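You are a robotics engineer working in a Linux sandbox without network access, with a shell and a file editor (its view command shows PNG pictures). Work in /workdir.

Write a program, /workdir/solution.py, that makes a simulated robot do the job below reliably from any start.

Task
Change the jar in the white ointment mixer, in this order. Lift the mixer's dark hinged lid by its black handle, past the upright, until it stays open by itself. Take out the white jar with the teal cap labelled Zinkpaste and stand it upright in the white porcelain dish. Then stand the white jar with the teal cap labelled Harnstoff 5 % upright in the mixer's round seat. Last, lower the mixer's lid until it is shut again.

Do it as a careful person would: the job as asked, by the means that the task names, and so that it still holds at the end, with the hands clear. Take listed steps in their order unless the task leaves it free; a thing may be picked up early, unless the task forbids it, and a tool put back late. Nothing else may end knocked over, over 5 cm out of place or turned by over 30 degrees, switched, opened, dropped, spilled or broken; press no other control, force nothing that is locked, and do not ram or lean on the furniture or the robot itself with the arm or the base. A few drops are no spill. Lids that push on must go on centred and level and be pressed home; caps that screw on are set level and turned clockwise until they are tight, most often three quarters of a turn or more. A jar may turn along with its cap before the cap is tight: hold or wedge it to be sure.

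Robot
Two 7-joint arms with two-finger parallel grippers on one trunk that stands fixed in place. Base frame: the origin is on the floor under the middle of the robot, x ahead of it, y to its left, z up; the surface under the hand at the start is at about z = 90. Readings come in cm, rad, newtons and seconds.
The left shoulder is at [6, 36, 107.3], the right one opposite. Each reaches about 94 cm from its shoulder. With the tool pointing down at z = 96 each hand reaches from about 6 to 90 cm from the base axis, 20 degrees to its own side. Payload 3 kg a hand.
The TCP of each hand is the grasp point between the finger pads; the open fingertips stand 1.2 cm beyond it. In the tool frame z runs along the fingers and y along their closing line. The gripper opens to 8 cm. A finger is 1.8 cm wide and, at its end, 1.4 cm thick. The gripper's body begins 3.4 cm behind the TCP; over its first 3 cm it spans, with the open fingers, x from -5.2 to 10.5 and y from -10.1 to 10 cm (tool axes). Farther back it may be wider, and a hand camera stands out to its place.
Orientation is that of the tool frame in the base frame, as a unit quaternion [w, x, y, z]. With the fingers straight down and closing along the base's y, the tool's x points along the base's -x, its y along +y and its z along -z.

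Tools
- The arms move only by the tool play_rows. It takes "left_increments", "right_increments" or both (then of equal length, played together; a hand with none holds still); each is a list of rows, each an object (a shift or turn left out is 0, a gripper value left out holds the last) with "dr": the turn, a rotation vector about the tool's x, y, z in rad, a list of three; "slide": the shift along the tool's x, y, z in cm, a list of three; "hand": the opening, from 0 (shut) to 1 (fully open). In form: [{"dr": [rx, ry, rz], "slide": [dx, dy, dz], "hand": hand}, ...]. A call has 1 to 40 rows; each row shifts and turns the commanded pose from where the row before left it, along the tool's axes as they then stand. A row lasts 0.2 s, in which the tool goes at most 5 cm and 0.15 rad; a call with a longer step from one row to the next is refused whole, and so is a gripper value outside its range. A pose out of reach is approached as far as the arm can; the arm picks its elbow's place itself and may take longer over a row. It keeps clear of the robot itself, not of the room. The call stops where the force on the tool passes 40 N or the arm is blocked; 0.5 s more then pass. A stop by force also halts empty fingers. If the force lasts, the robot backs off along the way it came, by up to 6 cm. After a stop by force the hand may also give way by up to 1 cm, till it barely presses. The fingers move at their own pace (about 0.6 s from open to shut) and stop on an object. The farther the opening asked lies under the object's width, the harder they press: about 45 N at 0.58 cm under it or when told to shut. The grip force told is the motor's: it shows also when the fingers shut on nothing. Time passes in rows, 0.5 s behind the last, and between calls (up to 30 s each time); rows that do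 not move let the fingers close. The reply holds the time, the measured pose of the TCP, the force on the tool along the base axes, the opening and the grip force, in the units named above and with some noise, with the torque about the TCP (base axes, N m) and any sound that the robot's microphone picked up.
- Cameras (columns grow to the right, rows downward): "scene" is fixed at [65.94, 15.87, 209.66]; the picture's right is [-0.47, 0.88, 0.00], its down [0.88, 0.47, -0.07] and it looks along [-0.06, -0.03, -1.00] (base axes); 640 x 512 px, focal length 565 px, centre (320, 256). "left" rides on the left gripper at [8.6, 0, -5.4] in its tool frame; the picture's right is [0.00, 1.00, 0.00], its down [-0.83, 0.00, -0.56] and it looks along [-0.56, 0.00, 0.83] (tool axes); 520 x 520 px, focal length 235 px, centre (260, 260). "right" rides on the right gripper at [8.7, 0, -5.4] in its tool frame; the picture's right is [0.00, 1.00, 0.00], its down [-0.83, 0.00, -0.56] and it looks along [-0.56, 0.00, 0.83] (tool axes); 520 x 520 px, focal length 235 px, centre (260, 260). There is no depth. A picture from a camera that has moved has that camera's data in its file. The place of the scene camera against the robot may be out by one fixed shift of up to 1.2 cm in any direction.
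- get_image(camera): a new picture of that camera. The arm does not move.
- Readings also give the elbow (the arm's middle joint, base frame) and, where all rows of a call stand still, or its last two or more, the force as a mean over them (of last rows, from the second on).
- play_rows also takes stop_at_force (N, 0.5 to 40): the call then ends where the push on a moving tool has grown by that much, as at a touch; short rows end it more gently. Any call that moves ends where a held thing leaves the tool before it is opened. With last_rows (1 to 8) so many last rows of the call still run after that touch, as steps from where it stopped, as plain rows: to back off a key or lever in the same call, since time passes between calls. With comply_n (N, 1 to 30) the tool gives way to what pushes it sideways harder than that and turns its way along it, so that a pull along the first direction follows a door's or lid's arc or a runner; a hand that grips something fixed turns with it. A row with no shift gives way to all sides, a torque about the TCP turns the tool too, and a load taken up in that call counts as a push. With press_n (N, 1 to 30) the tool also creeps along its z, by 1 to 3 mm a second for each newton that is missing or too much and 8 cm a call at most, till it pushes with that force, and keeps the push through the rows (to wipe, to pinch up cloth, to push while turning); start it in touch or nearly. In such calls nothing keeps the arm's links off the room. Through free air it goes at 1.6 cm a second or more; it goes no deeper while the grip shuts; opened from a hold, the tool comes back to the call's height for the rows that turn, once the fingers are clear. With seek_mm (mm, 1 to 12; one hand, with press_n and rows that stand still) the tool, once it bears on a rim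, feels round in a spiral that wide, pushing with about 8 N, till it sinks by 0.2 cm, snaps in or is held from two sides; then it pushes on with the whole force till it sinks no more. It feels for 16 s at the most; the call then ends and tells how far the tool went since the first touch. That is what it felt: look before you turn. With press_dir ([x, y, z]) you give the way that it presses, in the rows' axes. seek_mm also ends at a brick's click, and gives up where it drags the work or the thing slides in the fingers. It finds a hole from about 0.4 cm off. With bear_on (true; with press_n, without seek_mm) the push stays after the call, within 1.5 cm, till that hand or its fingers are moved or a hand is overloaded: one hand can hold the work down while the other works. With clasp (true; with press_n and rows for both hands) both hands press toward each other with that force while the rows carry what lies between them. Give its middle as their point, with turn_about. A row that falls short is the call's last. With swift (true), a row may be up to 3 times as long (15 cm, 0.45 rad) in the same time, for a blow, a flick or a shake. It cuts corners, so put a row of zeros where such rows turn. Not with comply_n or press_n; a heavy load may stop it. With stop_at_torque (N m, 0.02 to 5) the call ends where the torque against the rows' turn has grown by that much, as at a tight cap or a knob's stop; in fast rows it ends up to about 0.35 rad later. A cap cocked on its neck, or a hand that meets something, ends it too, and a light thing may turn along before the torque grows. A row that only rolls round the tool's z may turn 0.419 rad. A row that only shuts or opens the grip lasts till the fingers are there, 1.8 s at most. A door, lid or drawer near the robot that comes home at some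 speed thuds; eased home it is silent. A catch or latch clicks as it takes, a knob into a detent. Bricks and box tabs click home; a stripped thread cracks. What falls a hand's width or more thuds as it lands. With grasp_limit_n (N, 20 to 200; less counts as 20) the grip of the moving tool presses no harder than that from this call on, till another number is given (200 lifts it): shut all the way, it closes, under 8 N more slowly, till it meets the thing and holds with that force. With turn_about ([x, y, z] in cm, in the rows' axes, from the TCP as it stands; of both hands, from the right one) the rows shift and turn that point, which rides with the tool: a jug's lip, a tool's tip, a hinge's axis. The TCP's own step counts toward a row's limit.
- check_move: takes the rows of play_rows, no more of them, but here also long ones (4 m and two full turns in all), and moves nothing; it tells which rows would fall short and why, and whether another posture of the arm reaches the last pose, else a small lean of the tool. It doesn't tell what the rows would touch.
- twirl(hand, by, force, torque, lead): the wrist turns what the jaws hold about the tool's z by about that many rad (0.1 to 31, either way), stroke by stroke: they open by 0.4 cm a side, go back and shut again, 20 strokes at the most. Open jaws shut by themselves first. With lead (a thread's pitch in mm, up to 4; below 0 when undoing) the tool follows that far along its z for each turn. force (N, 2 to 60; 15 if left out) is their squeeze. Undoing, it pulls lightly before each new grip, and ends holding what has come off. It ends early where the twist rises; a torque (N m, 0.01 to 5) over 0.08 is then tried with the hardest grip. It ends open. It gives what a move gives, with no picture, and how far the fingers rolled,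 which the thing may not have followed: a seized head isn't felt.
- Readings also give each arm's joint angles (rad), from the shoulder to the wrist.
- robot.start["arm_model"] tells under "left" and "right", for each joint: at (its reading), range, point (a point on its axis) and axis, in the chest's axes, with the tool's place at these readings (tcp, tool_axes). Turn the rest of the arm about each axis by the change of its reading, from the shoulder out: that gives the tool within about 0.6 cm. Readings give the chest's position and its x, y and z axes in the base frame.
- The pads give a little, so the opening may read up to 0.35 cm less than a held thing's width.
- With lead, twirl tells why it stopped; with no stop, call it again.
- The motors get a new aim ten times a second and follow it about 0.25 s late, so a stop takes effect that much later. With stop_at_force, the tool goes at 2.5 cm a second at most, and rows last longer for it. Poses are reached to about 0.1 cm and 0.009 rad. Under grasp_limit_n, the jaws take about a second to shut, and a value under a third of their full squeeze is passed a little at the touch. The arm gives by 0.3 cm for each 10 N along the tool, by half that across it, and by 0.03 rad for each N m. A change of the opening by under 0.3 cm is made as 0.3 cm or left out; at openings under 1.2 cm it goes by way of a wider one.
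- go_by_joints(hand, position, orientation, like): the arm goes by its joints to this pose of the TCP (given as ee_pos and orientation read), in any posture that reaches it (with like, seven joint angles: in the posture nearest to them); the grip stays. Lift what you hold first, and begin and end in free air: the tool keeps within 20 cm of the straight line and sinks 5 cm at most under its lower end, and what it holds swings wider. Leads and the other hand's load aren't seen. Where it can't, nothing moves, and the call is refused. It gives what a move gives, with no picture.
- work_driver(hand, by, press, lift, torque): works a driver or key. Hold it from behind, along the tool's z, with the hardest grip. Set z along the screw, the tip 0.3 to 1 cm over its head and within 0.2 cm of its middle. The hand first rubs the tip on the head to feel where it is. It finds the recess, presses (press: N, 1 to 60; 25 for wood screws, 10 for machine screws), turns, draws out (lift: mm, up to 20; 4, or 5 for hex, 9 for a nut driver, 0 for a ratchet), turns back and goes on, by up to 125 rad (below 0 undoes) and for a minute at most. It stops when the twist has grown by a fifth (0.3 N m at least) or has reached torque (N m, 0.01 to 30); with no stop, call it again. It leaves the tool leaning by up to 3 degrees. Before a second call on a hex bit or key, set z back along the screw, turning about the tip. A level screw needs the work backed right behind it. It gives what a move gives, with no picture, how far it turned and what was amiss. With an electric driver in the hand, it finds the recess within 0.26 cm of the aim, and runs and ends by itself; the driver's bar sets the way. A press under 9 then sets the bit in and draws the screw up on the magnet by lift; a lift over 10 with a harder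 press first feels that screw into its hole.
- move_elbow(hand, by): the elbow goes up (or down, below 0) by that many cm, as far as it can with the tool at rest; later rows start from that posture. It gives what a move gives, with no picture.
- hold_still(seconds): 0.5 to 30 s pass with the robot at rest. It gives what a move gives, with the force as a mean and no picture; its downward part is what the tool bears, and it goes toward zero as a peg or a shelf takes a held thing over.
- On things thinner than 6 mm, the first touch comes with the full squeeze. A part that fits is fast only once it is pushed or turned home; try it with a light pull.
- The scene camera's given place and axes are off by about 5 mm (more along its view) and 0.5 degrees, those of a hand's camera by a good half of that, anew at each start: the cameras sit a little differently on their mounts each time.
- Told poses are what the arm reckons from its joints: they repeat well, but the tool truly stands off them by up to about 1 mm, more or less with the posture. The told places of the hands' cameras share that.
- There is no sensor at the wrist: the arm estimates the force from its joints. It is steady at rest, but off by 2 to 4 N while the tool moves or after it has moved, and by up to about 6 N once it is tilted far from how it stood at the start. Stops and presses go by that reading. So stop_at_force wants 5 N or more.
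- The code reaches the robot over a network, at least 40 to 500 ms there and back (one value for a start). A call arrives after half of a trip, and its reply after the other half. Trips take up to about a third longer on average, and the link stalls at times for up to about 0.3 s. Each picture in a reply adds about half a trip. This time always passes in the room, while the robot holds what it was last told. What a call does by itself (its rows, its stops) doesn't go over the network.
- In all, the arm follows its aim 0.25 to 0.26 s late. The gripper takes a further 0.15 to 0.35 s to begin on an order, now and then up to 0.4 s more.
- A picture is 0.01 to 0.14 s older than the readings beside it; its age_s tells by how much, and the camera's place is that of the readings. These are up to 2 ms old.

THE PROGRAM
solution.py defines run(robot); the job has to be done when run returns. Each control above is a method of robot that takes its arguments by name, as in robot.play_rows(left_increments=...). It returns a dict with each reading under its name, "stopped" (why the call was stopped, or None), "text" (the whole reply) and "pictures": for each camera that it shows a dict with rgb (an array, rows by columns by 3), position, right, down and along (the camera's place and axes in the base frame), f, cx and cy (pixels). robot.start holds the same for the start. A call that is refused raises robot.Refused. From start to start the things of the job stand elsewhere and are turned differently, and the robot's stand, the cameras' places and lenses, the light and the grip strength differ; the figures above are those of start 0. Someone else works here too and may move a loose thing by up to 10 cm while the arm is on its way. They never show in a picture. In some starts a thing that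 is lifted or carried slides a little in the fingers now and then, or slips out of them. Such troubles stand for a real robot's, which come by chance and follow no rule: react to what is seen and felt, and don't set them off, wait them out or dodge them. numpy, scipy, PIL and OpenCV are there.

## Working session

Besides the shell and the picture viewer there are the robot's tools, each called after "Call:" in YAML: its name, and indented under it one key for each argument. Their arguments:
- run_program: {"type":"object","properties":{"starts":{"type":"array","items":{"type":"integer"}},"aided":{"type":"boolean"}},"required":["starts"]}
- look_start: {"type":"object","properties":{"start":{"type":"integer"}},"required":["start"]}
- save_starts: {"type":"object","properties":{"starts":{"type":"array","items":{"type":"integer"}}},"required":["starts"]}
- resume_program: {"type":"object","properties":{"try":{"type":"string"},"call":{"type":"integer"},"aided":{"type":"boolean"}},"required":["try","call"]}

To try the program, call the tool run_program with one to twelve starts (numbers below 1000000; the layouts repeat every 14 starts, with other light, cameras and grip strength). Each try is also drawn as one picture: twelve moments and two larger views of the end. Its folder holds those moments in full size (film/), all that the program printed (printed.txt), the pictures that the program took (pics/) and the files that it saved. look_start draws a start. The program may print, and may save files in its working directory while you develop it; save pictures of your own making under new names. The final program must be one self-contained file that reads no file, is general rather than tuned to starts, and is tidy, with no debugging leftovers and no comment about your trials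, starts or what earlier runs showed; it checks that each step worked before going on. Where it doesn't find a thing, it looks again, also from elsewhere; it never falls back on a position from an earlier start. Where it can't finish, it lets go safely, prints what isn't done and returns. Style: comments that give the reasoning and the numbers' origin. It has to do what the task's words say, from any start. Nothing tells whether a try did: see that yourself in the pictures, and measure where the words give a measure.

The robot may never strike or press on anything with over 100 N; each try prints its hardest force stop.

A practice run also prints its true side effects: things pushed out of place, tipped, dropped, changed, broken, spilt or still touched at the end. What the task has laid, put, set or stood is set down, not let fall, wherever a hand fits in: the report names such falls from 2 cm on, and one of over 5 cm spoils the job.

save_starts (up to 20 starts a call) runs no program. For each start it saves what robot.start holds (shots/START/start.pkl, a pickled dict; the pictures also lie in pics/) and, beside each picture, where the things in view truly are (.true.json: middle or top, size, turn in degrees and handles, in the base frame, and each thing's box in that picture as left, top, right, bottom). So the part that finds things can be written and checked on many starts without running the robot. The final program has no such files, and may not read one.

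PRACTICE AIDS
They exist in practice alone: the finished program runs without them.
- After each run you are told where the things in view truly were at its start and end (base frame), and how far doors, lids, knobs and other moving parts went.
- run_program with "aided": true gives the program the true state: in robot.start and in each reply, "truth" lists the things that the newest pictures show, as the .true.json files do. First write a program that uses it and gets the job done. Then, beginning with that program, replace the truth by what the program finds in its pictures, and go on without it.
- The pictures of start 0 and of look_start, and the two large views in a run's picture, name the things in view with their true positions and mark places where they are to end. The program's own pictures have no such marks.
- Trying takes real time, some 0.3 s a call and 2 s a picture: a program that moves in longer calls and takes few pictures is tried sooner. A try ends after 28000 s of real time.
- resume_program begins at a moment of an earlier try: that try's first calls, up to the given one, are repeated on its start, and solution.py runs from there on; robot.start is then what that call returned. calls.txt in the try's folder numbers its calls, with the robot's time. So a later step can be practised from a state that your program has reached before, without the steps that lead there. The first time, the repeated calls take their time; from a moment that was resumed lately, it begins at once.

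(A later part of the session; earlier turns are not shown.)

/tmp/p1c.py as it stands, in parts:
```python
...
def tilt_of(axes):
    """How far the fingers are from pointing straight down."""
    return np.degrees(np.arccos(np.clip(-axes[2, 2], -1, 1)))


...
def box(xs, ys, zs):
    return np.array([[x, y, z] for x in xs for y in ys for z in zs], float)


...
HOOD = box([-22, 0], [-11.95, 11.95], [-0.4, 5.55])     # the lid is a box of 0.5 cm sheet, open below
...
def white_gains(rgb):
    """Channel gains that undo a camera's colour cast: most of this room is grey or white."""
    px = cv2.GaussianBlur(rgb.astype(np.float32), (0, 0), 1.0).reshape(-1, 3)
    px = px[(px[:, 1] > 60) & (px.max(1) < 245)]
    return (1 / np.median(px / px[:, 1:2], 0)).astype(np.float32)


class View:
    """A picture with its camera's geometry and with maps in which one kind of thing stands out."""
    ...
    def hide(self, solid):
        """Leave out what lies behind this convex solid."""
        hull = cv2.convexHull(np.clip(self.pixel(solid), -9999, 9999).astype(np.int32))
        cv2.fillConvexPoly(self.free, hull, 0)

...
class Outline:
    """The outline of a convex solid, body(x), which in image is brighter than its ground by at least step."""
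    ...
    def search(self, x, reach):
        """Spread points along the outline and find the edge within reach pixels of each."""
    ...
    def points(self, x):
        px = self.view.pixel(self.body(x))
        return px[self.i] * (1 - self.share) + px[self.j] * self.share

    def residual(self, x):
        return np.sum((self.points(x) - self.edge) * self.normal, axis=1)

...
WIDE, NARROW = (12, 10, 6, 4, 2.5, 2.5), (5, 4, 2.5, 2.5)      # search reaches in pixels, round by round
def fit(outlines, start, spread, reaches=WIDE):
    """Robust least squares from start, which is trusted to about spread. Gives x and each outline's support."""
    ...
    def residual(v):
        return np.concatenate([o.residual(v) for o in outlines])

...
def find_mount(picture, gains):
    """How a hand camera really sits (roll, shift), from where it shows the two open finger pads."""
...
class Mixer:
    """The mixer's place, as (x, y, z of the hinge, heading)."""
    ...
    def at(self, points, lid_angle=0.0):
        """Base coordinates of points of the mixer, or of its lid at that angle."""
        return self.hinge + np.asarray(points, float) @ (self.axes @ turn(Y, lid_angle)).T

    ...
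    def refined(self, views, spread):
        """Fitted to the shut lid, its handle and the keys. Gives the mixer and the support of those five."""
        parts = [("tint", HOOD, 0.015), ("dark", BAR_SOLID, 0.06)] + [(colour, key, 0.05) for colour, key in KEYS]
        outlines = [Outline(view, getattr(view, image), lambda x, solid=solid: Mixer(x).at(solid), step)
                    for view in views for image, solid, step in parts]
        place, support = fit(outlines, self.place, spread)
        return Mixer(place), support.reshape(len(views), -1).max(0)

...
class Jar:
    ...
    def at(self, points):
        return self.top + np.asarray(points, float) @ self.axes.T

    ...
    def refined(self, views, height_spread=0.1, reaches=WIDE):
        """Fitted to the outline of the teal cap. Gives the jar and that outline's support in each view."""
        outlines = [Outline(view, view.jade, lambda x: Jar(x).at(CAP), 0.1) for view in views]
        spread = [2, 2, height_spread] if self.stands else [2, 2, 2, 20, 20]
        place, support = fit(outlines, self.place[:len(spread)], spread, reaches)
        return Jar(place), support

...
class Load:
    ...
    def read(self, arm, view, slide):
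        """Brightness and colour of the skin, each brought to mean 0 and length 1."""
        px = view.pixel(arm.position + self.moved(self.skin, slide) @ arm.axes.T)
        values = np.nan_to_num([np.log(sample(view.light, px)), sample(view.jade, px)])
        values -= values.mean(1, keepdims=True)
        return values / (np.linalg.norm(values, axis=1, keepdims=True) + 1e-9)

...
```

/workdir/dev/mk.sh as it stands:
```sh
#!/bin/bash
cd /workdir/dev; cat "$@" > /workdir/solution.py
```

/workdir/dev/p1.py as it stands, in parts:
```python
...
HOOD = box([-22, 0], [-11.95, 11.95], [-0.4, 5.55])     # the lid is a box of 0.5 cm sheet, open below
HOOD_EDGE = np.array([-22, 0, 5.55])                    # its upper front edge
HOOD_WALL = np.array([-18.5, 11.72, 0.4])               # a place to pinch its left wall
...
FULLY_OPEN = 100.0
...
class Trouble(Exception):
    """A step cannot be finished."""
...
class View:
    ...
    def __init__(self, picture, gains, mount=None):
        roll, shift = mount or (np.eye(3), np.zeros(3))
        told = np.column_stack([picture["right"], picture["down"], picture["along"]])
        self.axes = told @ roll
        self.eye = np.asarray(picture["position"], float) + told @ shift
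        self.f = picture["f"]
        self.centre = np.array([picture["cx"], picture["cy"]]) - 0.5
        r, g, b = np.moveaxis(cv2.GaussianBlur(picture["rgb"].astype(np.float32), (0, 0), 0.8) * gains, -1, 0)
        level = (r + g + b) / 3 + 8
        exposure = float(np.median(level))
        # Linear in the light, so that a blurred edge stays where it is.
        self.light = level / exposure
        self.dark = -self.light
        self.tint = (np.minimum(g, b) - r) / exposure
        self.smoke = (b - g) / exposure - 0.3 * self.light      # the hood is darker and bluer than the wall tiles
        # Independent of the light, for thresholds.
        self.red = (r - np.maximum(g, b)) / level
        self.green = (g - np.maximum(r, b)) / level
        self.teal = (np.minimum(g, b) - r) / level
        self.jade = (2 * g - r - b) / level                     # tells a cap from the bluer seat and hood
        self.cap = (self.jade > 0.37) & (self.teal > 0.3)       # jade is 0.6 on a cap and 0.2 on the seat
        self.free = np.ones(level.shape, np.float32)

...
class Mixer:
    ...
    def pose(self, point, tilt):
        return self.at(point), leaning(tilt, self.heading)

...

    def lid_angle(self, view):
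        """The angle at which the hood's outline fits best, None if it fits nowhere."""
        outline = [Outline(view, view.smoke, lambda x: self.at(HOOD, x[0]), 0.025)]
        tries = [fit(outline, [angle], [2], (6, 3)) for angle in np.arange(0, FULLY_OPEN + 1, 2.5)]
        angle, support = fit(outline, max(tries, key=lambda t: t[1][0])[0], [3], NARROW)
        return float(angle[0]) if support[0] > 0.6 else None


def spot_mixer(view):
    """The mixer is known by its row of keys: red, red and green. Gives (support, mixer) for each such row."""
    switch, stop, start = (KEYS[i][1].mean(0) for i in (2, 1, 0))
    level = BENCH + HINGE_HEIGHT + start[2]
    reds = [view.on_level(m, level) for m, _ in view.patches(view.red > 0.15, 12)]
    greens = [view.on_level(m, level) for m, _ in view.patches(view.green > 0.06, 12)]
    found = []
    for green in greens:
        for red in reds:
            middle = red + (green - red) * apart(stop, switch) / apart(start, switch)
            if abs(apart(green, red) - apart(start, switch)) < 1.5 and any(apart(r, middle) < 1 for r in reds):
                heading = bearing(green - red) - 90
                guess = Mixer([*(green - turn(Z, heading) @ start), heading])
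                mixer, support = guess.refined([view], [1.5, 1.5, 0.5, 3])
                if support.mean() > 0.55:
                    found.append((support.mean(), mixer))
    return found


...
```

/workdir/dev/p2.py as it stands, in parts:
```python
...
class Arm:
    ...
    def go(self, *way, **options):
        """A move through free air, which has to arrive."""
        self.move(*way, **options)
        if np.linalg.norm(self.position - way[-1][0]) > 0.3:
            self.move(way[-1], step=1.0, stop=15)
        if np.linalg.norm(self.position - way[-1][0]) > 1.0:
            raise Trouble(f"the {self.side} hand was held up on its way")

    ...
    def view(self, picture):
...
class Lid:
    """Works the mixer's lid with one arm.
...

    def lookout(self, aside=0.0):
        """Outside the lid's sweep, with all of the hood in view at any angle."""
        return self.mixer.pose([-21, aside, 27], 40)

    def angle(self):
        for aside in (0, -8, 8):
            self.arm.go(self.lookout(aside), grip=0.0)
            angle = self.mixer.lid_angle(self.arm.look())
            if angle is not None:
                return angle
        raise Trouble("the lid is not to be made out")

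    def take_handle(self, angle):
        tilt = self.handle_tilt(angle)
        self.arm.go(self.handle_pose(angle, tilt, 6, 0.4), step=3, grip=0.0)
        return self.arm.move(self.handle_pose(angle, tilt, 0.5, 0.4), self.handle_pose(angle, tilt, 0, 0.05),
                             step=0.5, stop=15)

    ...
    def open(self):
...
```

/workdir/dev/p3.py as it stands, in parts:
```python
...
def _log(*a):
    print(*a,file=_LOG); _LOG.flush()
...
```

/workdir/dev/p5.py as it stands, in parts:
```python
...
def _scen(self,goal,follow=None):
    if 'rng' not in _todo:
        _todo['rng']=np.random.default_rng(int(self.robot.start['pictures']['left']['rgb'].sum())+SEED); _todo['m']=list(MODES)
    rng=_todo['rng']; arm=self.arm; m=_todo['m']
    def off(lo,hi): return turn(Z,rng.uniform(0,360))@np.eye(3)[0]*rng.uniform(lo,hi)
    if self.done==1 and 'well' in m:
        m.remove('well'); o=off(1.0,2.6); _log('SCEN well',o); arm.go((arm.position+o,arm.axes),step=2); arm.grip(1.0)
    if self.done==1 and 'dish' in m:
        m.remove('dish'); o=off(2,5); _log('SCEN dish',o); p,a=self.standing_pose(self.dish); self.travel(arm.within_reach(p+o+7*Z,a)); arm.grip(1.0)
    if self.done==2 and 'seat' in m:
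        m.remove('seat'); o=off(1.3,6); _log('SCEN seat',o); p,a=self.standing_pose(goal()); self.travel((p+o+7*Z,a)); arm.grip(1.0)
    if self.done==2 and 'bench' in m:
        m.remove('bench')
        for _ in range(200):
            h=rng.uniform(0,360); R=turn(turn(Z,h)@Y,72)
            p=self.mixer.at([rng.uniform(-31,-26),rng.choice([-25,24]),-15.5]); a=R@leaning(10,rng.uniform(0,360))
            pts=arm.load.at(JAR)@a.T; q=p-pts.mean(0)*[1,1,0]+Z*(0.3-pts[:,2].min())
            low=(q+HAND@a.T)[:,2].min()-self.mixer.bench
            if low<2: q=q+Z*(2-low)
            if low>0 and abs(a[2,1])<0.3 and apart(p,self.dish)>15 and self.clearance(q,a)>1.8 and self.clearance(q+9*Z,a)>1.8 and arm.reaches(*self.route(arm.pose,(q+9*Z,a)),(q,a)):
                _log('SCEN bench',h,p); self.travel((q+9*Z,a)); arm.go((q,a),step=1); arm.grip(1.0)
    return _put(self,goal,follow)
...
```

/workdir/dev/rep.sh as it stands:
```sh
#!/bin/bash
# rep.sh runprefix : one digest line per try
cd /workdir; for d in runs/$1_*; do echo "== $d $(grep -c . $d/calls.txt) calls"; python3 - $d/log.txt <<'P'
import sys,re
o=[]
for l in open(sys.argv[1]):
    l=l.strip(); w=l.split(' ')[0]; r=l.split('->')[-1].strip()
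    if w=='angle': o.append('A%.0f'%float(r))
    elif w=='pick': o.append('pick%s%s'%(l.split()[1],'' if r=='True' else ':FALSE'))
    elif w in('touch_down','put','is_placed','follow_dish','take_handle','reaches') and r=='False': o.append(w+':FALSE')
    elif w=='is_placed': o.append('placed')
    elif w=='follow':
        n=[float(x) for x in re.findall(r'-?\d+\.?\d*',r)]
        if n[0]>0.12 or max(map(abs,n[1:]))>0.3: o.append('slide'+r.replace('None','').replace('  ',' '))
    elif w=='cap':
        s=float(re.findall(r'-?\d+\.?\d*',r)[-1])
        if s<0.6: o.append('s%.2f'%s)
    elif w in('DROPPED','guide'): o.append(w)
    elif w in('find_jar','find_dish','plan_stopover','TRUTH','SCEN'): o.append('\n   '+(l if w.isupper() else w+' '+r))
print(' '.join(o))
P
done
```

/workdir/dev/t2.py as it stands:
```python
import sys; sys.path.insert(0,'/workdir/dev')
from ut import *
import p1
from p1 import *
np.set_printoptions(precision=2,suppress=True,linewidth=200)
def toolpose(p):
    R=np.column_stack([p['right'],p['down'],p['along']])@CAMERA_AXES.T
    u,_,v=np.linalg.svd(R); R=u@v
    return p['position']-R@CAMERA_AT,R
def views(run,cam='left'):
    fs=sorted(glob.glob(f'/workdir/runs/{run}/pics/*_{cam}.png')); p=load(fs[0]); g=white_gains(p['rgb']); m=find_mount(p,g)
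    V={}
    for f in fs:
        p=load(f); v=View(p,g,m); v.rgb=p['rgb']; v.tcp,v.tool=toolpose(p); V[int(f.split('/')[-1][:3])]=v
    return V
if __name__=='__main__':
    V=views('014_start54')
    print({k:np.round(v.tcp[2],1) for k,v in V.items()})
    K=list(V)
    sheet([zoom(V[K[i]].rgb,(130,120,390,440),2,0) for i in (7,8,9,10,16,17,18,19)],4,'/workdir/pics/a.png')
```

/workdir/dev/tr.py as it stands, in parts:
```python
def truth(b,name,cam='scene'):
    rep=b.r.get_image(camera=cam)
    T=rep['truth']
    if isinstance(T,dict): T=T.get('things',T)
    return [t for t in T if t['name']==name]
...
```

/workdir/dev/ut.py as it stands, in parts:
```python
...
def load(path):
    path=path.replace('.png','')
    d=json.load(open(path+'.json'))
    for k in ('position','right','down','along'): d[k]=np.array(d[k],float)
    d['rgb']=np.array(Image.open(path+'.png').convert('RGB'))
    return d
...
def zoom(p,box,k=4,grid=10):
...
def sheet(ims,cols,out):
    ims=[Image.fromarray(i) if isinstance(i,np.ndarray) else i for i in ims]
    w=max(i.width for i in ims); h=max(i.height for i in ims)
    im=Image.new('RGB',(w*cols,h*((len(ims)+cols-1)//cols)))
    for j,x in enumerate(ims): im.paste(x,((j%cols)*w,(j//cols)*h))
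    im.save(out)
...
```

```bash
cd /workdir/dev; cat > t19.py <<'E'
from t2 import *
import sys
def tries(m,view):
    outline=[Outline(view,view.smoke,lambda x:m.at(HOOD,x[0]),0.025)]
    T=[fit(outline,[a],[2],(6,3)) for a in np.arange(0,101,2.5)]
    b=max(T,key=lambda t:t[1][0]); a,s=fit(outline,b[0],[3],NARROW)
    return a[0],s[0],outline[0],sorted({(round(float(t[1][0]),2),round(float(t[0][0]))) for t in T})[::-1][:5]
if __name__=='__main__':
  m=Mixer([88.5,30,105.55,0]); ims=[]
  for run in ('033_start94','034_start94'):
    V=views(run)
    for k,v in V.items():
        if v.tcp[2]>131 and 30<tilt_of(v.tool)<50:
            a,s,o,top=tries(m,v); print(run,k,v.tcp,'%.1f %.2f'%(a,s),top)
            if run[:3]=='034' and k>10:
                im=zoom(v.rgb,(0,0,520,520),1,0); d=ImageDraw.Draw(im); o.search([84.7],2.5)
                for q,w,r in zip(o.points([84.7]),o.weight,o.residual([84.7])): d.ellipse([q[0]-1,q[1]-1,q[0]+1,q[1]+1],fill='lime' if w>0.5 and abs(r)<1.5 else 'red')
                ims.append(im)
  sheet(ims,3,'/workdir/pics/a.png')
E
python3 t19.py; grep -E "refined|angle" ../runs/034_start94/log.txt
```

```text
033_start94 10 [ 67.52  29.92 132.48] -0.1 0.91 [(0.95, 0), (0.94, 0), (0.92, 0), (0.3, 32), (0.28, 25)]
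033_start94 23 [ 67.57  29.9  132.41] 84.2 0.65 [(0.67, 85), (0.67, 84), (0.66, 84), (0.65, 84), (0.63, 83)]
033_start94 35 [ 67.47  30.15 132.64] 100.2 0.89 [(0.91, 99), (0.88, 100), (0.82, 98), (0.66, 96), (0.57, 91)]
034_start94 10 [ 67.5   30.07 132.42] -0.1 0.94 [(0.97, 0), (0.94, 0), (0.71, 1), (0.31, 31), (0.29, 25)]
034_start94 22 [ 67.5   30.12 132.52] 85.0 0.62 [(0.6, 85), (0.57, 84), (0.56, 86), (0.5, 83), (0.41, 64)]
034_start94 25 [ 67.57  21.99 132.53] 85.0 0.62 [(0.62, 85), (0.6, 85), (0.53, 64), (0.53, 63), (0.45, 82)]
034_start94 27 [ 67.55  38.09 132.39] 63.4 0.46 [(0.48, 64), (0.48, 63), (0.47, 86), (0.45, 86), (0.45, 63)]
refined  -> ([ 88.56  30.19 105.49   0.14] [0.96 0.91 1.   1.   1.  ]) 
refined  -> ([ 88.28  30.15 105.48   0.11] [0.94 0.87 1.   1.   1.  ]) 
refined  -> ([ 88.54  30.07 105.4    0.01] [0.99 0.86 1.   1.   1.  ]) 
refined  -> ([ 88.54  30.05 105.41  -0.02] [1.   0.87 1.   1.   1.  ]) 
refined  -> ([ 88.51  30.07 105.49   0.06] [0.98 0.86 1.   1.   1.  ]) 
angle () -> 0.28 
```

View /workdir/pics/a.png

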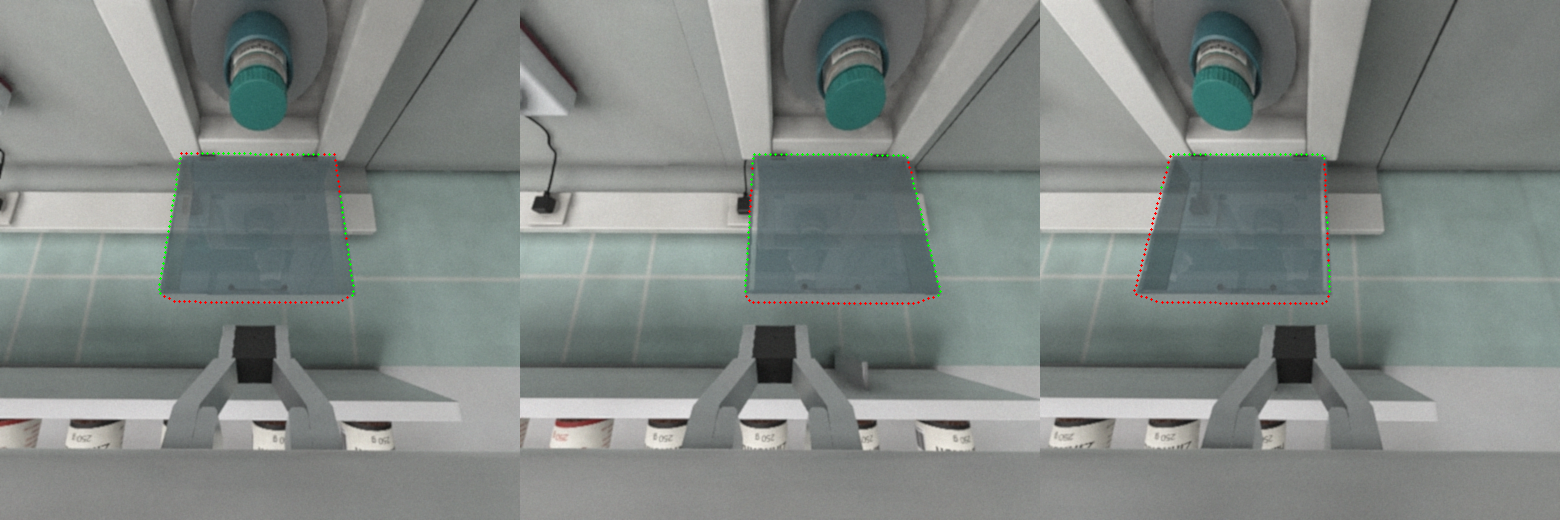

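```bash
cd /workdir/dev; cat > t20.py <<'E'
from t2 import *
import re,pickle,os
from multiprocessing import Pool
def collect(d):
    run=d.split('/')[-1]
    try:
        fs=sorted(glob.glob(f'{d}/pics/*_left.png')); p=load(fs[0]); g=white_gains(p['rgb']); mt=find_mount(p,g)
        if not fs[0].endswith('000_left.png') or mt is None: return []
        P=[(f,load(f)) for f in fs]; T=[toolpose(p) for f,p in P]
        look=[i for i,(t,R) in enumerate(T) if t[2]>131.5 and t[2]<133.5 and 38<tilt_of(R)<42]
        if not look or look[0]!=4: return []
        def V(i,w):
            v=View(P[i][1],g,mt); t,R=T[i]
            finger=np.vstack([box([-1.1,1.1],[-0.1,1.6],[1.4]),box([-1.2,1.2],[-0.1,2.9],[-3.6])])
            for s in [(finger+Y*w/2)*[1,side,1] for side in (-1,1)]+[box([-2,2.4],[-10,10],[-3.3,-8])]: v.hide(t+s@R.T)
            return v
        m=Mixer([*(T[4][0]+[21,0,-27]),0]); m,_=m.refined([V(1,8),V(2,8),V(3,0)],[1,1,1,2])
        out=[]
        for i in look:
            v=V(i,0)
            for a in 'light dark tint red green teal jade cap'.split(): delattr(v,a)
            v.free=v.free.astype(np.float16); out.append((run,os.path.basename(P[i][0]),m.place,v))
        return out
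    except Exception as e: return []
if __name__=='__main__':
    D=sorted(glob.glob('/workdir/runs/*_start*'))
    with Pool(2) as p: R=sum(p.map(collect,D),[])
    pickle.dump(R,open('/tmp/lids.pkl','wb')); print(len(D),len(R),len({r[0] for r in R}))
E
time python3 t20.py; cat > t21.py <<'E'
from t2 import *
import pickle,sys
from multiprocessing import Pool
R=pickle.load(open('/tmp/lids.pkl','rb'))
RIMS=box([-22,0],[-11.95,11.95],[-0.4])
def old(m,v):
    o=[Outline(v,v.smoke,lambda x:m.at(HOOD,x[0]),0.025)]
    return [(lambda r:(r[0][0],r[1][0]))(fit(o,[a],[2],(6,3))) for a in np.arange(0,101,2.5)]
def shift(m,v):
    o=[Outline(v,v.smoke,lambda x:m.at(HOOD,x[0])+[0,x[1],x[2]],0.025)]
    return [(lambda r:(r[0][0],r[1][0]))(fit(o,[a,0,0],[2,.2,.1],(6,3))) for a in np.arange(0,101,2.5)]
def two(m,v):
    o=[Outline(v,v.smoke,lambda x,s=s:m.at(s+x[1]*Y,x[0]),0.025) for s in (HOOD,RIMS)]
    return [(lambda r:(r[0][0],r[1].mean()))(fit(o,[a,0],[2,.2],(6,3))) for a in np.arange(0,101,2.5)]
def one(i):
    run,f,pl,v=R[i]; v.free=v.free.astype(np.float32); m=Mixer(pl); out=[]
    for fn in (old,shift,two):
        T=fn(m,v); a,s=max(T,key=lambda t:t[1]); b,s2=max([t for t in T if abs(t[0]-a)>8],key=lambda t:t[1]); out+= [a,s,b,s2]
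    return out
if __name__=='__main__':
    with Pool(2) as p: O=np.array(p.map(one,range(len(R))))
    np.save('/tmp/lid_o.npy',O)
    for lo,hi in ((-5,3),(3,60),(60,78),(78,96),(96,110)):
        S=O[(O[:,8]>=lo)&(O[:,8]<hi)]
        if len(S): print((lo,hi),len(S),*['| min %.2f p5 %.2f false max %.2f margin min %.2f angle %.1f..%.1f'%(S[:,k+1].min(),np.percentile(S[:,k+1],5),S[:,k+3].max(),(S[:,k+1]-S[:,k+3]).min(),S[:,k].min(),S[:,k].max()) for k in (0,4,8)],sep='\n   ')
E
time python3 t21.py
```

```text
105 365 83
(-5, 3)
   146
   | min 0.65 p5 0.73 false max 0.34 margin min 0.34 angle -0.8..0.9
   | min 0.71 p5 0.90 false max 0.33 margin min 0.41 angle -0.3..0.4
   | min 0.37 p5 0.45 false max 0.26 margin min 0.17 angle -0.4..0.5
(60, 78)
   63
   | min 0.71 p5 0.81 false max 0.55 margin min 0.20 angle 69.6..73.3
   | min 0.91 p5 0.97 false max 0.57 margin min 0.39 angle 69.8..73.1
   | min 0.64 p5 0.75 false max 0.52 margin min 0.23 angle 69.9..73.0
(78, 96)
   11
   | min 0.51 p5 0.52 false max 0.55 margin min 0.02 angle 83.5..85.4
   | min 0.57 p5 0.60 false max 0.55 margin min 0.11 angle 83.6..84.7
   | min 0.62 p5 0.69 false max 0.42 margin min 0.32 angle 83.6..85.0
(96, 110)
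   145
   | min 0.72 p5 0.80 false max 0.59 margin min 0.22 angle 98.3..101.3
   | min 0.87 p5 0.88 false max 0.60 margin min 0.31 angle 98.1..100.1
   | min 0.76 p5 0.88 false max 0.45 margin min 0.43 angle 98.4..100.1
real	0m28.715s
user	0m41.210s
sys	0m4.479s

real	0m29.114s
user	0m55.353s
sys	0m0.474s
```

```bash
cd /workdir/dev; python3 - <<'E'
s=open('t20.py').read()
s=s.replace("            v.free=v.free.astype(np.float16);","            c=cv2.GaussianBlur(P[i][1]['rgb'].astype(np.float32),(0,0),0.8)*g; v.c=(c/np.median(c.mean(2)+8)).astype(np.float16); del v.smoke\n            v.free=v.free.astype(np.float16);")
open('t20.py','w').write(s)
E
python3 t20.py; cat > t21.py <<'E'
from t2 import *
import pickle,sys
from multiprocessing import Pool
R=pickle.load(open('/tmp/lids.pkl','rb')); truth=np.load('/tmp/lid_o.npy')[:,8]
def scan(m,v,img,step,sp):
    o=[Outline(v,img,lambda x:m.at(HOOD,x[0])+[0,x[1],x[2]],step)]
    return [(lambda r:(r[0][0],r[1][0]))(fit(o,[a,0,0],[2,*sp],(6,3))) for a in np.arange(0,101,2.5)]
VARS=eval(sys.argv[1])
def one(i):
    run,f,pl,v=R[i]; v.free=v.free.astype(np.float32); m=Mixer(pl); out=[]; r,g,b=np.moveaxis(v.c.astype(np.float32),-1,0)
    for kb,kr,kl,step,sp in VARS:
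        T=scan(m,v,kb*(b-g)+kr*(r-g)-kl*(r+g+b)/3,step,sp)
        a,s=max([t for t in T if abs(t[0]-truth[i])<4],key=lambda t:t[1]); b_,s2=max([t for t in T if abs(t[0]-truth[i])>=4],key=lambda t:t[1]); out+=[a,s,b_,s2]
    return out
if __name__=='__main__':
    I=[i for i in range(len(R)) if 78<truth[i]<96 or i%int(sys.argv[2])==0]
    with Pool(2) as p: O=np.array(p.map(one,I))
    for n,var in enumerate(VARS):
        k=4*n; o=[]
        for lo,hi in ((-5,3),(60,78),(78,96),(96,110)):
            S=O[(truth[I]>=lo)&(truth[I]<hi)]; o.append('%.2f/%.2f m%.2f %.1f..%.1f'%(S[:,k+1].min(),S[:,k+3].max(),(S[:,k+1]-S[:,k+3]).min(),S[:,k].min(),S[:,k].max()))
        print(var,*o,sep=' | ')
E
time python3 t21.py "[(1,kr,kl,st,(.2,.01)) for kr,kl,st in ((0,.3,.025),(0,.15,.015),(0.3,.3,.025),(0.3,.2,.02),(0.5,.3,.025),(0.3,.15,.015),(0,.3,.015),(0.5,.2,.015))]" 3
```

```text
105 365 83
(1, 0, 0.3, 0.025, (0.2, 0.01)) | 0.73/0.37 m0.36 -0.4..0.2 | 0.81/0.55 m0.34 70.2..72.3 | 0.51/0.60 m0.09 83.6..84.7 | 0.76/0.62 m0.28 98.2..100.0
(1, 0, 0.15, 0.015, (0.2, 0.01)) | 0.86/0.37 m0.50 -0.5..0.1 | 0.78/0.57 m0.29 70.1..72.1 | 0.56/0.56 m0.17 83.4..84.7 | 0.80/0.63 m0.27 98.4..100.0
(1, 0.3, 0.3, 0.025, (0.2, 0.01)) | 0.71/0.37 m0.35 -0.4..0.2 | 0.79/0.56 m0.33 70.3..72.1 | 0.53/0.58 m0.10 83.6..84.6 | 0.77/0.61 m0.28 98.2..99.9
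(1, 0.3, 0.2, 0.02, (0.2, 0.01)) | 0.68/0.36 m0.36 -0.4..0.2 | 0.78/0.56 m0.32 70.1..72.1 | 0.54/0.56 m0.11 83.7..85.2 | 0.78/0.62 m0.26 98.3..99.9
(1, 0.5, 0.3, 0.025, (0.2, 0.01)) | 0.50/0.35 m0.20 -0.4..0.3 | 0.77/0.56 m0.31 70.2..72.1 | 0.53/0.57 m0.09 83.9..85.1 | 0.76/0.62 m0.27 98.1..99.8
(1, 0.3, 0.15, 0.015, (0.2, 0.01)) | 0.71/0.39 m0.38 -0.4..0.1 | 0.77/0.58 m0.28 70.1..72.1 | 0.59/0.57 m0.17 83.2..84.7 | 0.80/0.62 m0.24 98.5..99.9
(1, 0, 0.3, 0.015, (0.2, 0.01)) | 0.78/0.39 m0.41 -0.4..0.2 | 0.81/0.60 m0.25 70.2..72.2 | 0.55/0.58 m0.11 83.8..85.0 | 0.77/0.66 m0.25 98.3..99.9
(1, 0.5, 0.2, 0.015, (0.2, 0.01)) | 0.62/0.42 m0.31 -0.4..0.2 | 0.78/0.61 m0.28 70.1..72.1 | 0.59/0.62 m0.14 83.1..85.2 | 0.78/0.64 m0.22 98.4..99.7
real	0m24.467s
user	0m46.167s
sys	0m0.683s
```

```bash
cd /workdir/dev; python3 - <<'E'
s=open('t21.py').read()
s=s.replace('''    o=[Outline(v,img,lambda x:m.at(HOOD,x[0])+[0,x[1],x[2]],step)]
    return [(lambda r:(r[0][0],r[1][0]))(fit(o,[a,0,0],[2,*sp],(6,3))) for a in np.arange(0,101,2.5)]''','''    out=[]
    for solid,lo in ((HOOD,0),(HOOD[::2],75)):
        o=[Outline(v,img,lambda x:m.at(solid,x[0])+[0,x[1],x[2]],step)]
        out+=[(lambda r:(r[0][0],r[1][0]))(fit(o,[a,0,0],[2,*sp],(6,3))) for a in np.arange(lo,101,2.5)]
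    return out''')
open('t21.py','w').write(s)
E
time python3 t21.py "[(1,0,kl,st,sp) for kl,st,sp in ((.3,.025,(.2,.01)),(.3,.025,(.2,.1)),(.15,.015,(.2,.01)),(.15,.015,(.2,.1)),(.2,.02,(.2,.1)))]" 1
```

```text
(1, 0, 0.3, 0.025, (0.2, 0.01)) | 0.73/0.37 m0.36 -0.4..0.5 | 0.79/0.55 m0.30 69.6..72.9 | 0.79/0.60 m0.33 83.7..85.4 | 0.78/0.68 m0.23 98.2..100.0
(1, 0, 0.3, 0.025, (0.2, 0.1)) | 0.73/0.39 m0.36 -0.3..0.4 | 0.92/0.57 m0.39 69.8..73.1 | 0.92/0.57 m0.36 83.6..84.9 | 0.87/0.62 m0.30 98.2..100.1
(1, 0, 0.15, 0.015, (0.2, 0.01)) | 0.86/0.40 m0.50 -0.5..0.4 | 0.78/0.57 m0.28 69.7..72.9 | 0.78/0.56 m0.35 83.3..85.7 | 0.80/0.63 m0.27 98.3..100.0
(1, 0, 0.15, 0.015, (0.2, 0.1)) | 0.86/0.41 m0.54 -0.2..0.4 | 0.91/0.59 m0.37 69.8..73.2 | 0.94/0.56 m0.38 83.6..84.5 | 0.88/0.69 m0.25 98.2..100.0
(1, 0, 0.2, 0.02, (0.2, 0.1)) | 0.79/0.40 m0.44 -0.3..0.4 | 0.91/0.57 m0.37 69.8..73.2 | 0.93/0.56 m0.38 83.6..84.9 | 0.88/0.63 m0.29 98.1..100.1
real	0m54.227s
user	1m43.511s
sys	0m1.217s
```

```bash
cd /workdir/dev; python3 - <<'E'
s=open('p1.py').read()
s=s.replace("self.smoke = (b - g) / exposure - 0.3 * self.light      # the hood","self.smoke = (b - g) / exposure - 0.15 * self.light     # the hood")
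old=s[s.index("    def lid_angle(self, view):"):s.index("def spot_mixer(view):")]
new='''    def lid_angle(self, view):
        """The angle at which the hood's outline fits best, None if it fits nowhere.

        Near the upright the hood's front wall is seen at a glance and mirrors the room, so that the dark outline
        ends at its open rim. The outline may also shift by the millimetre or two that the camera's place is out.
        """
        def attempt(solid, angle, reaches):
            outline = Outline(view, view.smoke, lambda x: self.at(solid, x[0]) + [0, x[1], x[2]], 0.015)
            x, support = fit([outline], [angle, 0, 0], [2, 0.2, 0.1], reaches)
            return support[0], x[0], solid

        tries = [attempt(solid, angle, (6, 3)) for solid, least in ((HOOD, 0), (HOOD_RIM, 75))
                 for angle in np.arange(least, FULLY_OPEN + 1, 2.5)]
        _, angle, solid = max(tries, key=lambda t: t[0])
        support, angle, _ = attempt(solid, angle, NARROW)
        return float(angle) if support > 0.65 else None


'''
s=s.replace(old,new)
s=s.replace('''HOOD_EDGE = np.array''','''HOOD_RIM = HOOD[HOOD[:, 2] < 0]
HOOD_EDGE = np.array''',1)
open('p1.py','w').write(s)
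s=open('p2.py').read()
old=s[s.index("    def lookout(self, aside=0.0):"):s.index("    def take_handle(self, angle):")]
new='''    def angle(self):
        # These places are outside the lid's sweep, and have all of the hood in view at any angle.
        for point, tilt in (([-21, 0, 27], 40), ([-29, 0, 18], 55), ([-21, -8, 27], 40)):
            self.arm.go(self.mixer.pose(point, tilt), grip=0.0)
            angle = self.mixer.lid_angle(self.arm.look())
            if angle is not None:
                return angle
        raise Trouble("the lid is not to be made out")

'''
s=s.replace(old,new); assert 'lookout' not in s
open('p2.py','w').write(s)
s=open('p5.py').read()
s+='''
_la=Mixer.lid_angle; _cnt=[0]
def _la2(self,view):
    r=_la(self,view); _cnt[0]+=1; _log('SCEN lid view',_cnt[0]%3,r)
    return r if _cnt[0]%3==0 or not LIDTEST else None
Mixer.lid_angle=_la2
_lo=Lid.lower
def _lo2(self,angle,overshoot): _lo(self,angle,-2.5 if LIDTEST and overshoot==2.5 else overshoot)
Lid.lower=_lo2
LIDTEST=True
'''
open('p5.py','w').write(s)
E
python3 - <<'E'
import sys; sys.path.insert(0,'/workdir/dev')
from t2 import *
import pickle,time
R=pickle.load(open('/tmp/lids.pkl','rb')); truth=np.load('/tmp/lid_o.npy')[:,8]; t=time.time(); E=[]
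for i in range(0,len(R),1):
    run,f,pl,v=R[i]; v.free=v.free.astype(np.float32); r,g,b=np.moveaxis(v.c.astype(np.float32),-1,0); v.smoke=b-g-0.15*(r+g+b)/3
    a=Mixer(pl).lid_angle(v); E.append(np.nan if a is None else a-truth[i])
print(np.isnan(E).sum(),np.nanmin(E),np.nanmax(E),(time.time()-t)/len(R))
E
./mk.sh p1.py p2.py p3.py p5.py
```

```text
0 -0.3362301270420818 1.1170040848056715 0.06570378068375261
```

Call:
run_program:
  starts: [94,26,9,7]

```text
start 94: the program ran to its end; ended at 215 s after 124 calls; force stops 1, the hardest at 58 N; side effects: none; picture: runs/035_start94/film.png
truly, at the start (base frame, cm): ointment mixer lid middle [77.3, 30.0, 109.6], turned to -0.0 degrees (shut 0.0, open 100.0); catch dish top [65.5, -5.6, 90.7], turned -91.0 degrees; mixing jar middle [53.0, 11.0, 93.6], turned -90.0 degrees; lid middle [53.0, 11.0, 96.8], turned -90.0 degrees
truly, at the end (base frame, cm): ointment mixer lid middle [94.5, 30.0, 115.8], turned to 100.0 degrees (shut 0.0, open 100.0); mixing jar middle [65.4, -5.6, 94.3], turned -116.0 degrees; catch dish top [65.5, -5.6, 90.7], turned -91.0 degrees; mixing jar middle [59.9, 53.4, 93.0], turned -39.0 degrees; mixer cup seat top [76.5, 30.0, 101.7], turned -90.0 degrees; ointment mixer power switch middle [62.9, 18.5, 100.3], turned to -12.0 degrees (shut -12.0, open 12.0); ointment mixer time dial middle [59.0, 24.0, 96.0], turned to 0.0 degrees (shut 0.0, open 180.0); ointment mixer stop key middle [63.0, 23.5, 100.1], slid to -0.0 (shut 0.0, open 0.2); ointment mixer start key middle [63.0, 28.0, 100.1], slid to -0.0 (shut 0.0, open 0.2); lid middle [65.4, -5.6, 97.5], turned -116.0 degrees; porcelain dish middle [65.5, -5.6, 92.1], turned -91.0 degrees; ointment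 mixer middle [75.0, 30.0, 97.5], turned -90.0 degrees; mixer cup middle [76.5, 30.0, 101.4], turned to 0.0 degrees (shut 0.0, open 360.0); hotplate stirrer heat dial middle [64.5, -18.3, 98.0], turned to 0.0 degrees (shut 0.0, open 240.0); making bench first unit first drawer middle [71.0, 33.0, 72.4], slid to 0.0 (shut 0.0, open 43.0); hotplate stirrer speed dial middle [64.5, -27.7, 98.0], turned to 0.0 degrees (shut 0.0, open 240.0)
truly, parts that move: ointment mixer lid turns from 0 (shut) to 100 (open) degrees: -0 at the start, -0 to 100 on the way, 100 at the end; ointment mixer stop key slides from 0 (shut) to 2 (open) mm: -0 at the start, -0 to -0 on the way, -0 at the end; ointment mixer start key slides from 0 (shut) to 2 (open) mm: -0 at the start, -0 to -0 on the way, -0 at the end; ointment mixer power switch turns from -12 (shut) to 12 (open) degrees: -12 at the start, -12 to -12 on the way, -12 at the end; ointment mixer time dial turns from 0 (shut) to 180 (open) degrees: 0 at the start, 0 to 0 on the way, 0 at the end; making bench first unit first drawer slides from 0 (shut) to 430 (open) mm: 0 at the start, 0 to 0 on the way, 0 at the end; mixer cup turns from 0 (shut) to 360 (open) degrees: 0 at the start, 0 to 0 on the way, 0 at the end; hotplate stirrer heat dial turns from 0 (shut) to 240 (open) degrees: 0 at the start, 0 to 0 on the way, 0 at the end
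t133 [61.15 55.02 97.95] stopped in row 10 (left hand): the force on the tool passed its limit at 58 N (the readings are from
Stopped: the jar cannot be set down. Not done: stand the Harnstoff jar in the seat; shut the lid.

start 26: the program ran to its end; ended at 287 s after 149 calls; force stops 2, the hardest at 51 N; side effects: none; picture: runs/035_start26/film.png
truly, at the start (base frame, cm): ointment mixer lid middle [72.3, 25.0, 109.6], turned to -0.0 degrees (shut 0.0, open 100.0); catch dish top [81.8, -9.9, 90.7], turned 76.0 degrees; mixing jar middle [48.0, 6.0, 93.6], turned -90.0 degrees
truly, at the end (base frame, cm): ointment mixer lid middle [89.5, 25.0, 115.8], turned to 100.0 degrees (shut 0.0, open 100.0); mixing jar middle [81.6, -10.0, 94.3], turned -112.0 degrees; catch dish top [81.8, -9.9, 90.7], turned 76.0 degrees; mixing jar middle [53.9, -0.8, 93.0], turned 102.0 degrees; mixer cup seat top [71.5, 25.0, 101.7], turned -90.0 degrees; lid middle [50.8, -1.4, 93.0], turned 102.0 degrees; ointment mixer power switch middle [57.9, 13.5, 100.3], turned to -12.0 degrees (shut -12.0, open 12.0); ointment mixer time dial middle [54.0, 19.0, 96.0], turned to 0.0 degrees (shut 0.0, open 180.0); ointment mixer stop key middle [58.0, 18.5, 100.1], slid to -0.0 (shut 0.0, open 0.2); ointment mixer start key middle [58.0, 23.0, 100.1], slid to -0.0 (shut 0.0, open 0.2); ointment mixer middle [70.0, 25.0, 97.5], turned -90.0 degrees; mixer cup middle [71.5, 25.0, 101.4], turned to 0.0 degrees (shut 0.0, open 360.0); hotplate stirrer heat dial middle [59.5, -23.3, 98.0], turned to 0.0 degrees (shut 0.0, open 240.0); lid middle [81.6, -10.0, 97.5], turned -112.0 degrees; porcelain dish middle [81.8, -9.9, 92.1], turned 76.0 degrees;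 making bench first unit first drawer middle [66.0, 28.0, 72.4], slid to 0.0 (shut 0.0, open 43.0)
truly, parts that move: ointment mixer lid turns from 0 (shut) to 100 (open) degrees: -0 at the start, -0 to 100 on the way, 100 at the end; ointment mixer stop key slides from 0 (shut) to 2 (open) mm: -0 at the start, -0 to -0 on the way, -0 at the end; ointment mixer start key slides from 0 (shut) to 2 (open) mm: -0 at the start, -0 to -0 on the way, -0 at the end; ointment mixer power switch turns from -12 (shut) to 12 (open) degrees: -12 at the start, -12 to -12 on the way, -12 at the end; ointment mixer time dial turns from 0 (shut) to 180 (open) degrees: 0 at the start, 0 to 0 on the way, 0 at the end; making bench first unit first drawer slides from 0 (shut) to 430 (open) mm: 0 at the start, 0 to 0 on the way, 0 at the end; mixer cup turns from 0 (shut) to 360 (open) degrees: 0 at the start, 0 to 0 on the way, 0 at the end; hotplate stirrer heat dial turns from 0 (shut) to 240 (open) degrees: 0 at the start, 0 to 0 on the way, 0 at the end
t178 [55.31 -1.01 95.27] stopped in row 10 (left hand): the force on the tool passed its limit at 40 N (the readings are from
t211 [55.66 -1.31 95.98] stopped in row 2 (left hand): the force on the tool passed its limit at 51 N (the readings are from 
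Stopped: the jar cannot be set down. Not done: stand the Harnstoff jar in the seat; shut the lid.

start 9: the program ran to its end; ended at 146 s after 71 calls; force stops 0; side effects: none; picture: runs/035_start9/film.png
truly, at the start (base frame, cm): ointment mixer lid middle [72.3, 35.0, 109.6], turned to -0.0 degrees (shut 0.0, open 100.0); catch dish top [67.8, 7.7, 90.7], turned -151.0 degrees; mixing jar middle [48.0, 16.0, 93.6], turned -90.0 degrees
truly, at the end (base frame, cm): ointment mixer lid middle [89.5, 35.0, 115.8], turned to 100.0 degrees (shut 0.0, open 100.0); mixing jar middle [67.7, 7.7, 94.3], turned -110.0 degrees; catch dish top [67.8, 7.7, 90.7], turned -151.0 degrees; mixing jar middle [48.1, 16.0, 93.6], turned -90.0 degrees; mixer cup seat top [71.5, 35.0, 101.7], turned -90.0 degrees; lid middle [48.1, 16.0, 96.8], turned -90.0 degrees; ointment mixer power switch middle [57.9, 23.5, 100.3], turned to -12.0 degrees (shut -12.0, open 12.0); ointment mixer stop key middle [58.0, 28.5, 100.1], slid to -0.0 (shut 0.0, open 0.2); ointment mixer time dial middle [54.0, 29.0, 96.0], turned to 0.0 degrees (shut 0.0, open 180.0); ointment mixer start key middle [58.0, 33.0, 100.1], slid to -0.0 (shut 0.0, open 0.2); lid middle [67.7, 7.7, 97.5], turned -110.0 degrees; porcelain dish middle [67.8, 7.7, 92.1], turned -151.0 degrees; mixer cup middle [71.5, 35.0, 101.4], turned to -0.0 degrees (shut 0.0, open 360.0); ointment mixer middle [70.0, 35.0, 97.5], turned -90.0 degrees; hotplate stirrer heat dial middle [59.5, -13.3, 98.0], turned to 0.0 degrees (shut 0.0, open 240.0); hotplate stirrer speed dial middle [59.5, -22.7, 98.0], turned to 0.0 degrees (shut 0.0, open 240.0)
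truly, parts that move: ointment mixer lid turns from 0 (shut) to 100 (open) degrees: -0 at the start, -0 to 100 on the way, 100 at the end; ointment mixer stop key slides from 0 (shut) to 2 (open) mm: -0 at the start, -0 to -0 on the way, -0 at the end; ointment mixer start key slides from 0 (shut) to 2 (open) mm: -0 at the start, -0 to -0 on the way, -0 at the end; ointment mixer power switch turns from -12 (shut) to 12 (open) degrees: -12 at the start, -12 to -12 on the way, -12 at the end; ointment mixer time dial turns from 0 (shut) to 180 (open) degrees: 0 at the start, 0 to 0 on the way, 0 at the end; making bench first unit first drawer slides from 0 (shut) to 430 (open) mm: 0 at the start, 0 to 0 on the way, 0 at the end; mixer cup turns from 0 (shut) to 360 (open) degrees: 0 at the start, 0 to 0 on the way, -0 at the end; hotplate stirrer heat dial turns from 0 (shut) to 240 (open) degrees: 0 at the start, 0 to 0 on the way, 0 at the end
Stopped: the left hand was held up on its way. Not done: stand the Harnstoff jar in the seat; shut the lid.

start 7: the program ran to its end; ended at 202 s after 109 calls; force stops 1, the hardest at 48 N; side effects: none; picture: runs/035_start7/film.png
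truly, at the start (base frame, cm): ointment mixer lid middle [72.3, 25.0, 109.6], turned to -0.0 degrees (shut 0.0, open 100.0); catch dish top [61.2, -0.5, 90.7], turned -66.0 degrees; mixing jar middle [48.0, 6.0, 93.6], turned -90.0 degrees
truly, at the end (base frame, cm): ointment mixer lid middle [89.5, 25.0, 115.8], turned to 100.0 degrees (shut 0.0, open 100.0); mixing jar middle [61.1, -0.4, 94.3], turned -124.0 degrees; catch dish top [61.2, -0.5, 90.7], turned -66.0 degrees; mixing jar middle [54.6, 49.5, 93.0], turned 101.0 degrees; mixer cup seat top [71.5, 25.0, 101.7], turned -90.0 degrees; ointment mixer power switch middle [57.9, 13.5, 100.3], turned to -12.0 degrees (shut -12.0, open 12.0); ointment mixer time dial middle [54.0, 19.0, 96.0], turned to 0.0 degrees (shut 0.0, open 180.0); lid middle [61.1, -0.4, 97.5], turned -124.0 degrees; ointment mixer stop key middle [58.0, 18.5, 100.1], slid to -0.0 (shut 0.0, open 0.2); porcelain dish middle [61.2, -0.5, 92.1], turned -66.0 degrees; ointment mixer start key middle [58.0, 23.0, 100.1], slid to -0.0 (shut 0.0, open 0.2); ointment mixer middle [70.0, 25.0, 97.5], turned -90.0 degrees; mixer cup middle [71.5, 25.0, 101.4], turned to 0.0 degrees (shut 0.0, open 360.0); hotplate stirrer heat dial middle [59.5, -23.3, 98.0], turned to 0.0 degrees (shut 0.0, open 240.0); making bench first unit first drawer middle [66.0, 28.0, 72.4], slid to 0.0 (shut 0.0, open 43.0); hotplate stirrer speed dial middle [59.5, -32.7, 98.0], turned to 0.0 degrees (shut 0.0, open 240.0)
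truly, parts that move: ointment mixer lid turns from 0 (shut) to 100 (open) degrees: -0 at the start, -0 to 100 on the way, 100 at the end; ointment mixer stop key slides from 0 (shut) to 2 (open) mm: -0 at the start, -0 to -0 on the way, -0 at the end; ointment mixer start key slides from 0 (shut) to 2 (open) mm: -0 at the start, -0 to -0 on the way, -0 at the end; ointment mixer power switch turns from -12 (shut) to 12 (open) degrees: -12 at the start, -12 to -12 on the way, -12 at the end; ointment mixer time dial turns from 0 (shut) to 180 (open) degrees: 0 at the start, 0 to 0 on the way, 0 at the end; making bench first unit first drawer slides from 0 (shut) to 430 (open) mm: 0 at the start, 0 to 0 on the way, 0 at the end; mixer cup turns from 0 (shut) to 360 (open) degrees: -0 at the start, -0 to -0 on the way, 0 at the end; hotplate stirrer heat dial turns from 0 (shut) to 240 (open) degrees: 0 at the start, 0 to 0 on the way, 0 at the end
t118 [54.99 49.2  96.02] stopped in row 9 (left hand): the force on the tool passed its limit at 48 N (the readings are from 
Stopped: the jar cannot be set down. Not done: stand the Harnstoff jar in the seat; shut the lid.
```

```bash
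cd /workdir/dev; sed -i "s/'find_jar','find_dish','plan_stopover'/'find_jar','find_dish','plan_stopover','plan_laying'/" rep.sh; ./rep.sh 035 | tr '\n' '|' | sed 's/|   SCEN lid view [12] \([-0-9]*\.[0-9]\)[0-9e-]*/ \1/g; s/|   SCEN lid view 0 \([-0-9]*\.[0-9]\)[0-9e-]*/ \1/g' | tr '|' '\n' | cut -c1-260
```

```text
== runs/035_start26 149 calls
 0.0  0.2  -0.0 A-0  100.0 
   SCEN lid view 2 None  100.0 A100 pick(30) placed pick(10) 
   SCEN bench 186.98151711815015 [52.85 -0.08 89.87] 
   SCEN bench 35.67776252612496 [55.17 48.92 89.87] 
   SCEN bench 55.362327434969274 [53.04 48.92 89.87] 
   SCEN bench 237.45323534290816 [55.88 -0.08 89.87] 
   SCEN bench 199.16677359646027 [54.01 -0.08 89.87] 
   SCEN bench 263.06669910036993 [55.78 -0.08 89.87] touch_down:FALSE touch_down:FALSE touch_down:FALSE touch_down:FALSE put:FALSE
== runs/035_start7 109 calls
 0.1  0.1  0.1 A0  99.7  99.8  99.7 A100 pick(10) placed pick(10) 
   SCEN bench 191.83623423190832 [54.01 49.03 89.95] 
   SCEN bench 160.30087148486624 [56.34 49.01 89.95] touch_down:FALSE touch_down:FALSE touch_down:FALSE touch_down:FALSE put:FALSE
== runs/035_start9 71 calls
 -0.0  0.1  0.0 A0  99.6 
   SCEN lid view 2 None  99.6 A100 pick(10) placed pick(10) 
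   SCEN bench 177.50899979816663 [55.42 58.98 89.97]
== runs/035_start94 124 calls
 -0.0  0.1  -0.1 A-0  84.5  84.2  84.3 A84 guide  99.9  99.0  99.3 A99 pick(10) slide -1.00 [-0.72 0.78 0.71] placed pick(10) 
   SCEN bench 52.27237228678092 [59.03 54.03 90.  ] reaches:FALSE 
   SCEN bench 126.36077908904039 [61.57 54.03 90.  ] touch_down:FALSE touch_down:FALSE touch_down:FALSE touch_down:FALSE put:FALSE
```

```bash
cd /workdir/dev; sed -i "s/arm.go((q,a),step=1); arm.grip(1.0)/arm.go((q,a),step=1); arm.grip(1.0); raise Dropped/" p5.py; python3 - <<'E'
from t2 import *
ims=[]
for run in ('035_start26','035_start7','035_start94'):
    V=views(run); ks=[k for k,v in V.items() if 53<tilt_of(v.tool)<57 and v.tcp[2]>122]; v=V[ks[1]]; ims.append(zoom(v.rgb,(90,100,430,440),1,0))
sheet(ims,3,'/workdir/pics/a.png')
E
```

```text
(no output)
```

View /workdir/pics/a.png

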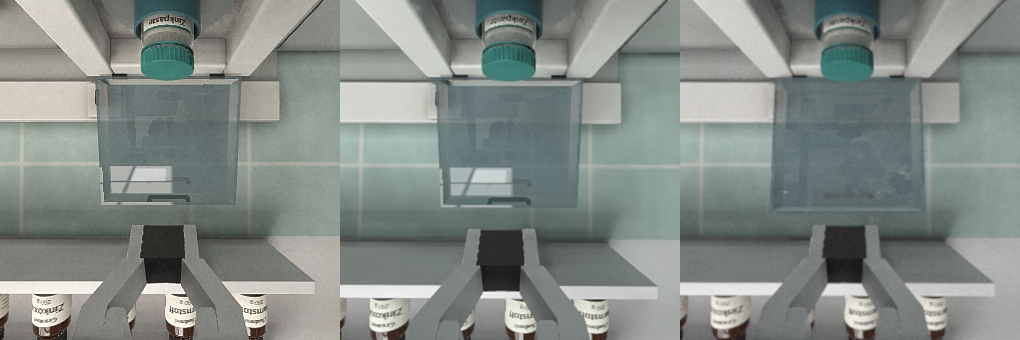

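```bash
cd /workdir/dev; python3 - <<'E'
s=open('p2.py').read()
s=s.replace("(([-21, 0, 27], 40), ([-29, 0, 18], 55), ([-21, -8, 27], 40))","(([-21, 0, 27], 40), ([-21, -8, 27], 40), ([-29, 0, 18], 55))")
open('p2.py','w').write(s)
s=open('p5.py').read()
s=s.replace("return r if _cnt[0]%3==0 or not LIDTEST else None","return r").replace("_log('SCEN lid view',_cnt[0]%3,r)","")
open('p5.py','w').write(s)
E
./mk.sh p1.py p2.py p3.py p5.py
```

```text
(no output)
```

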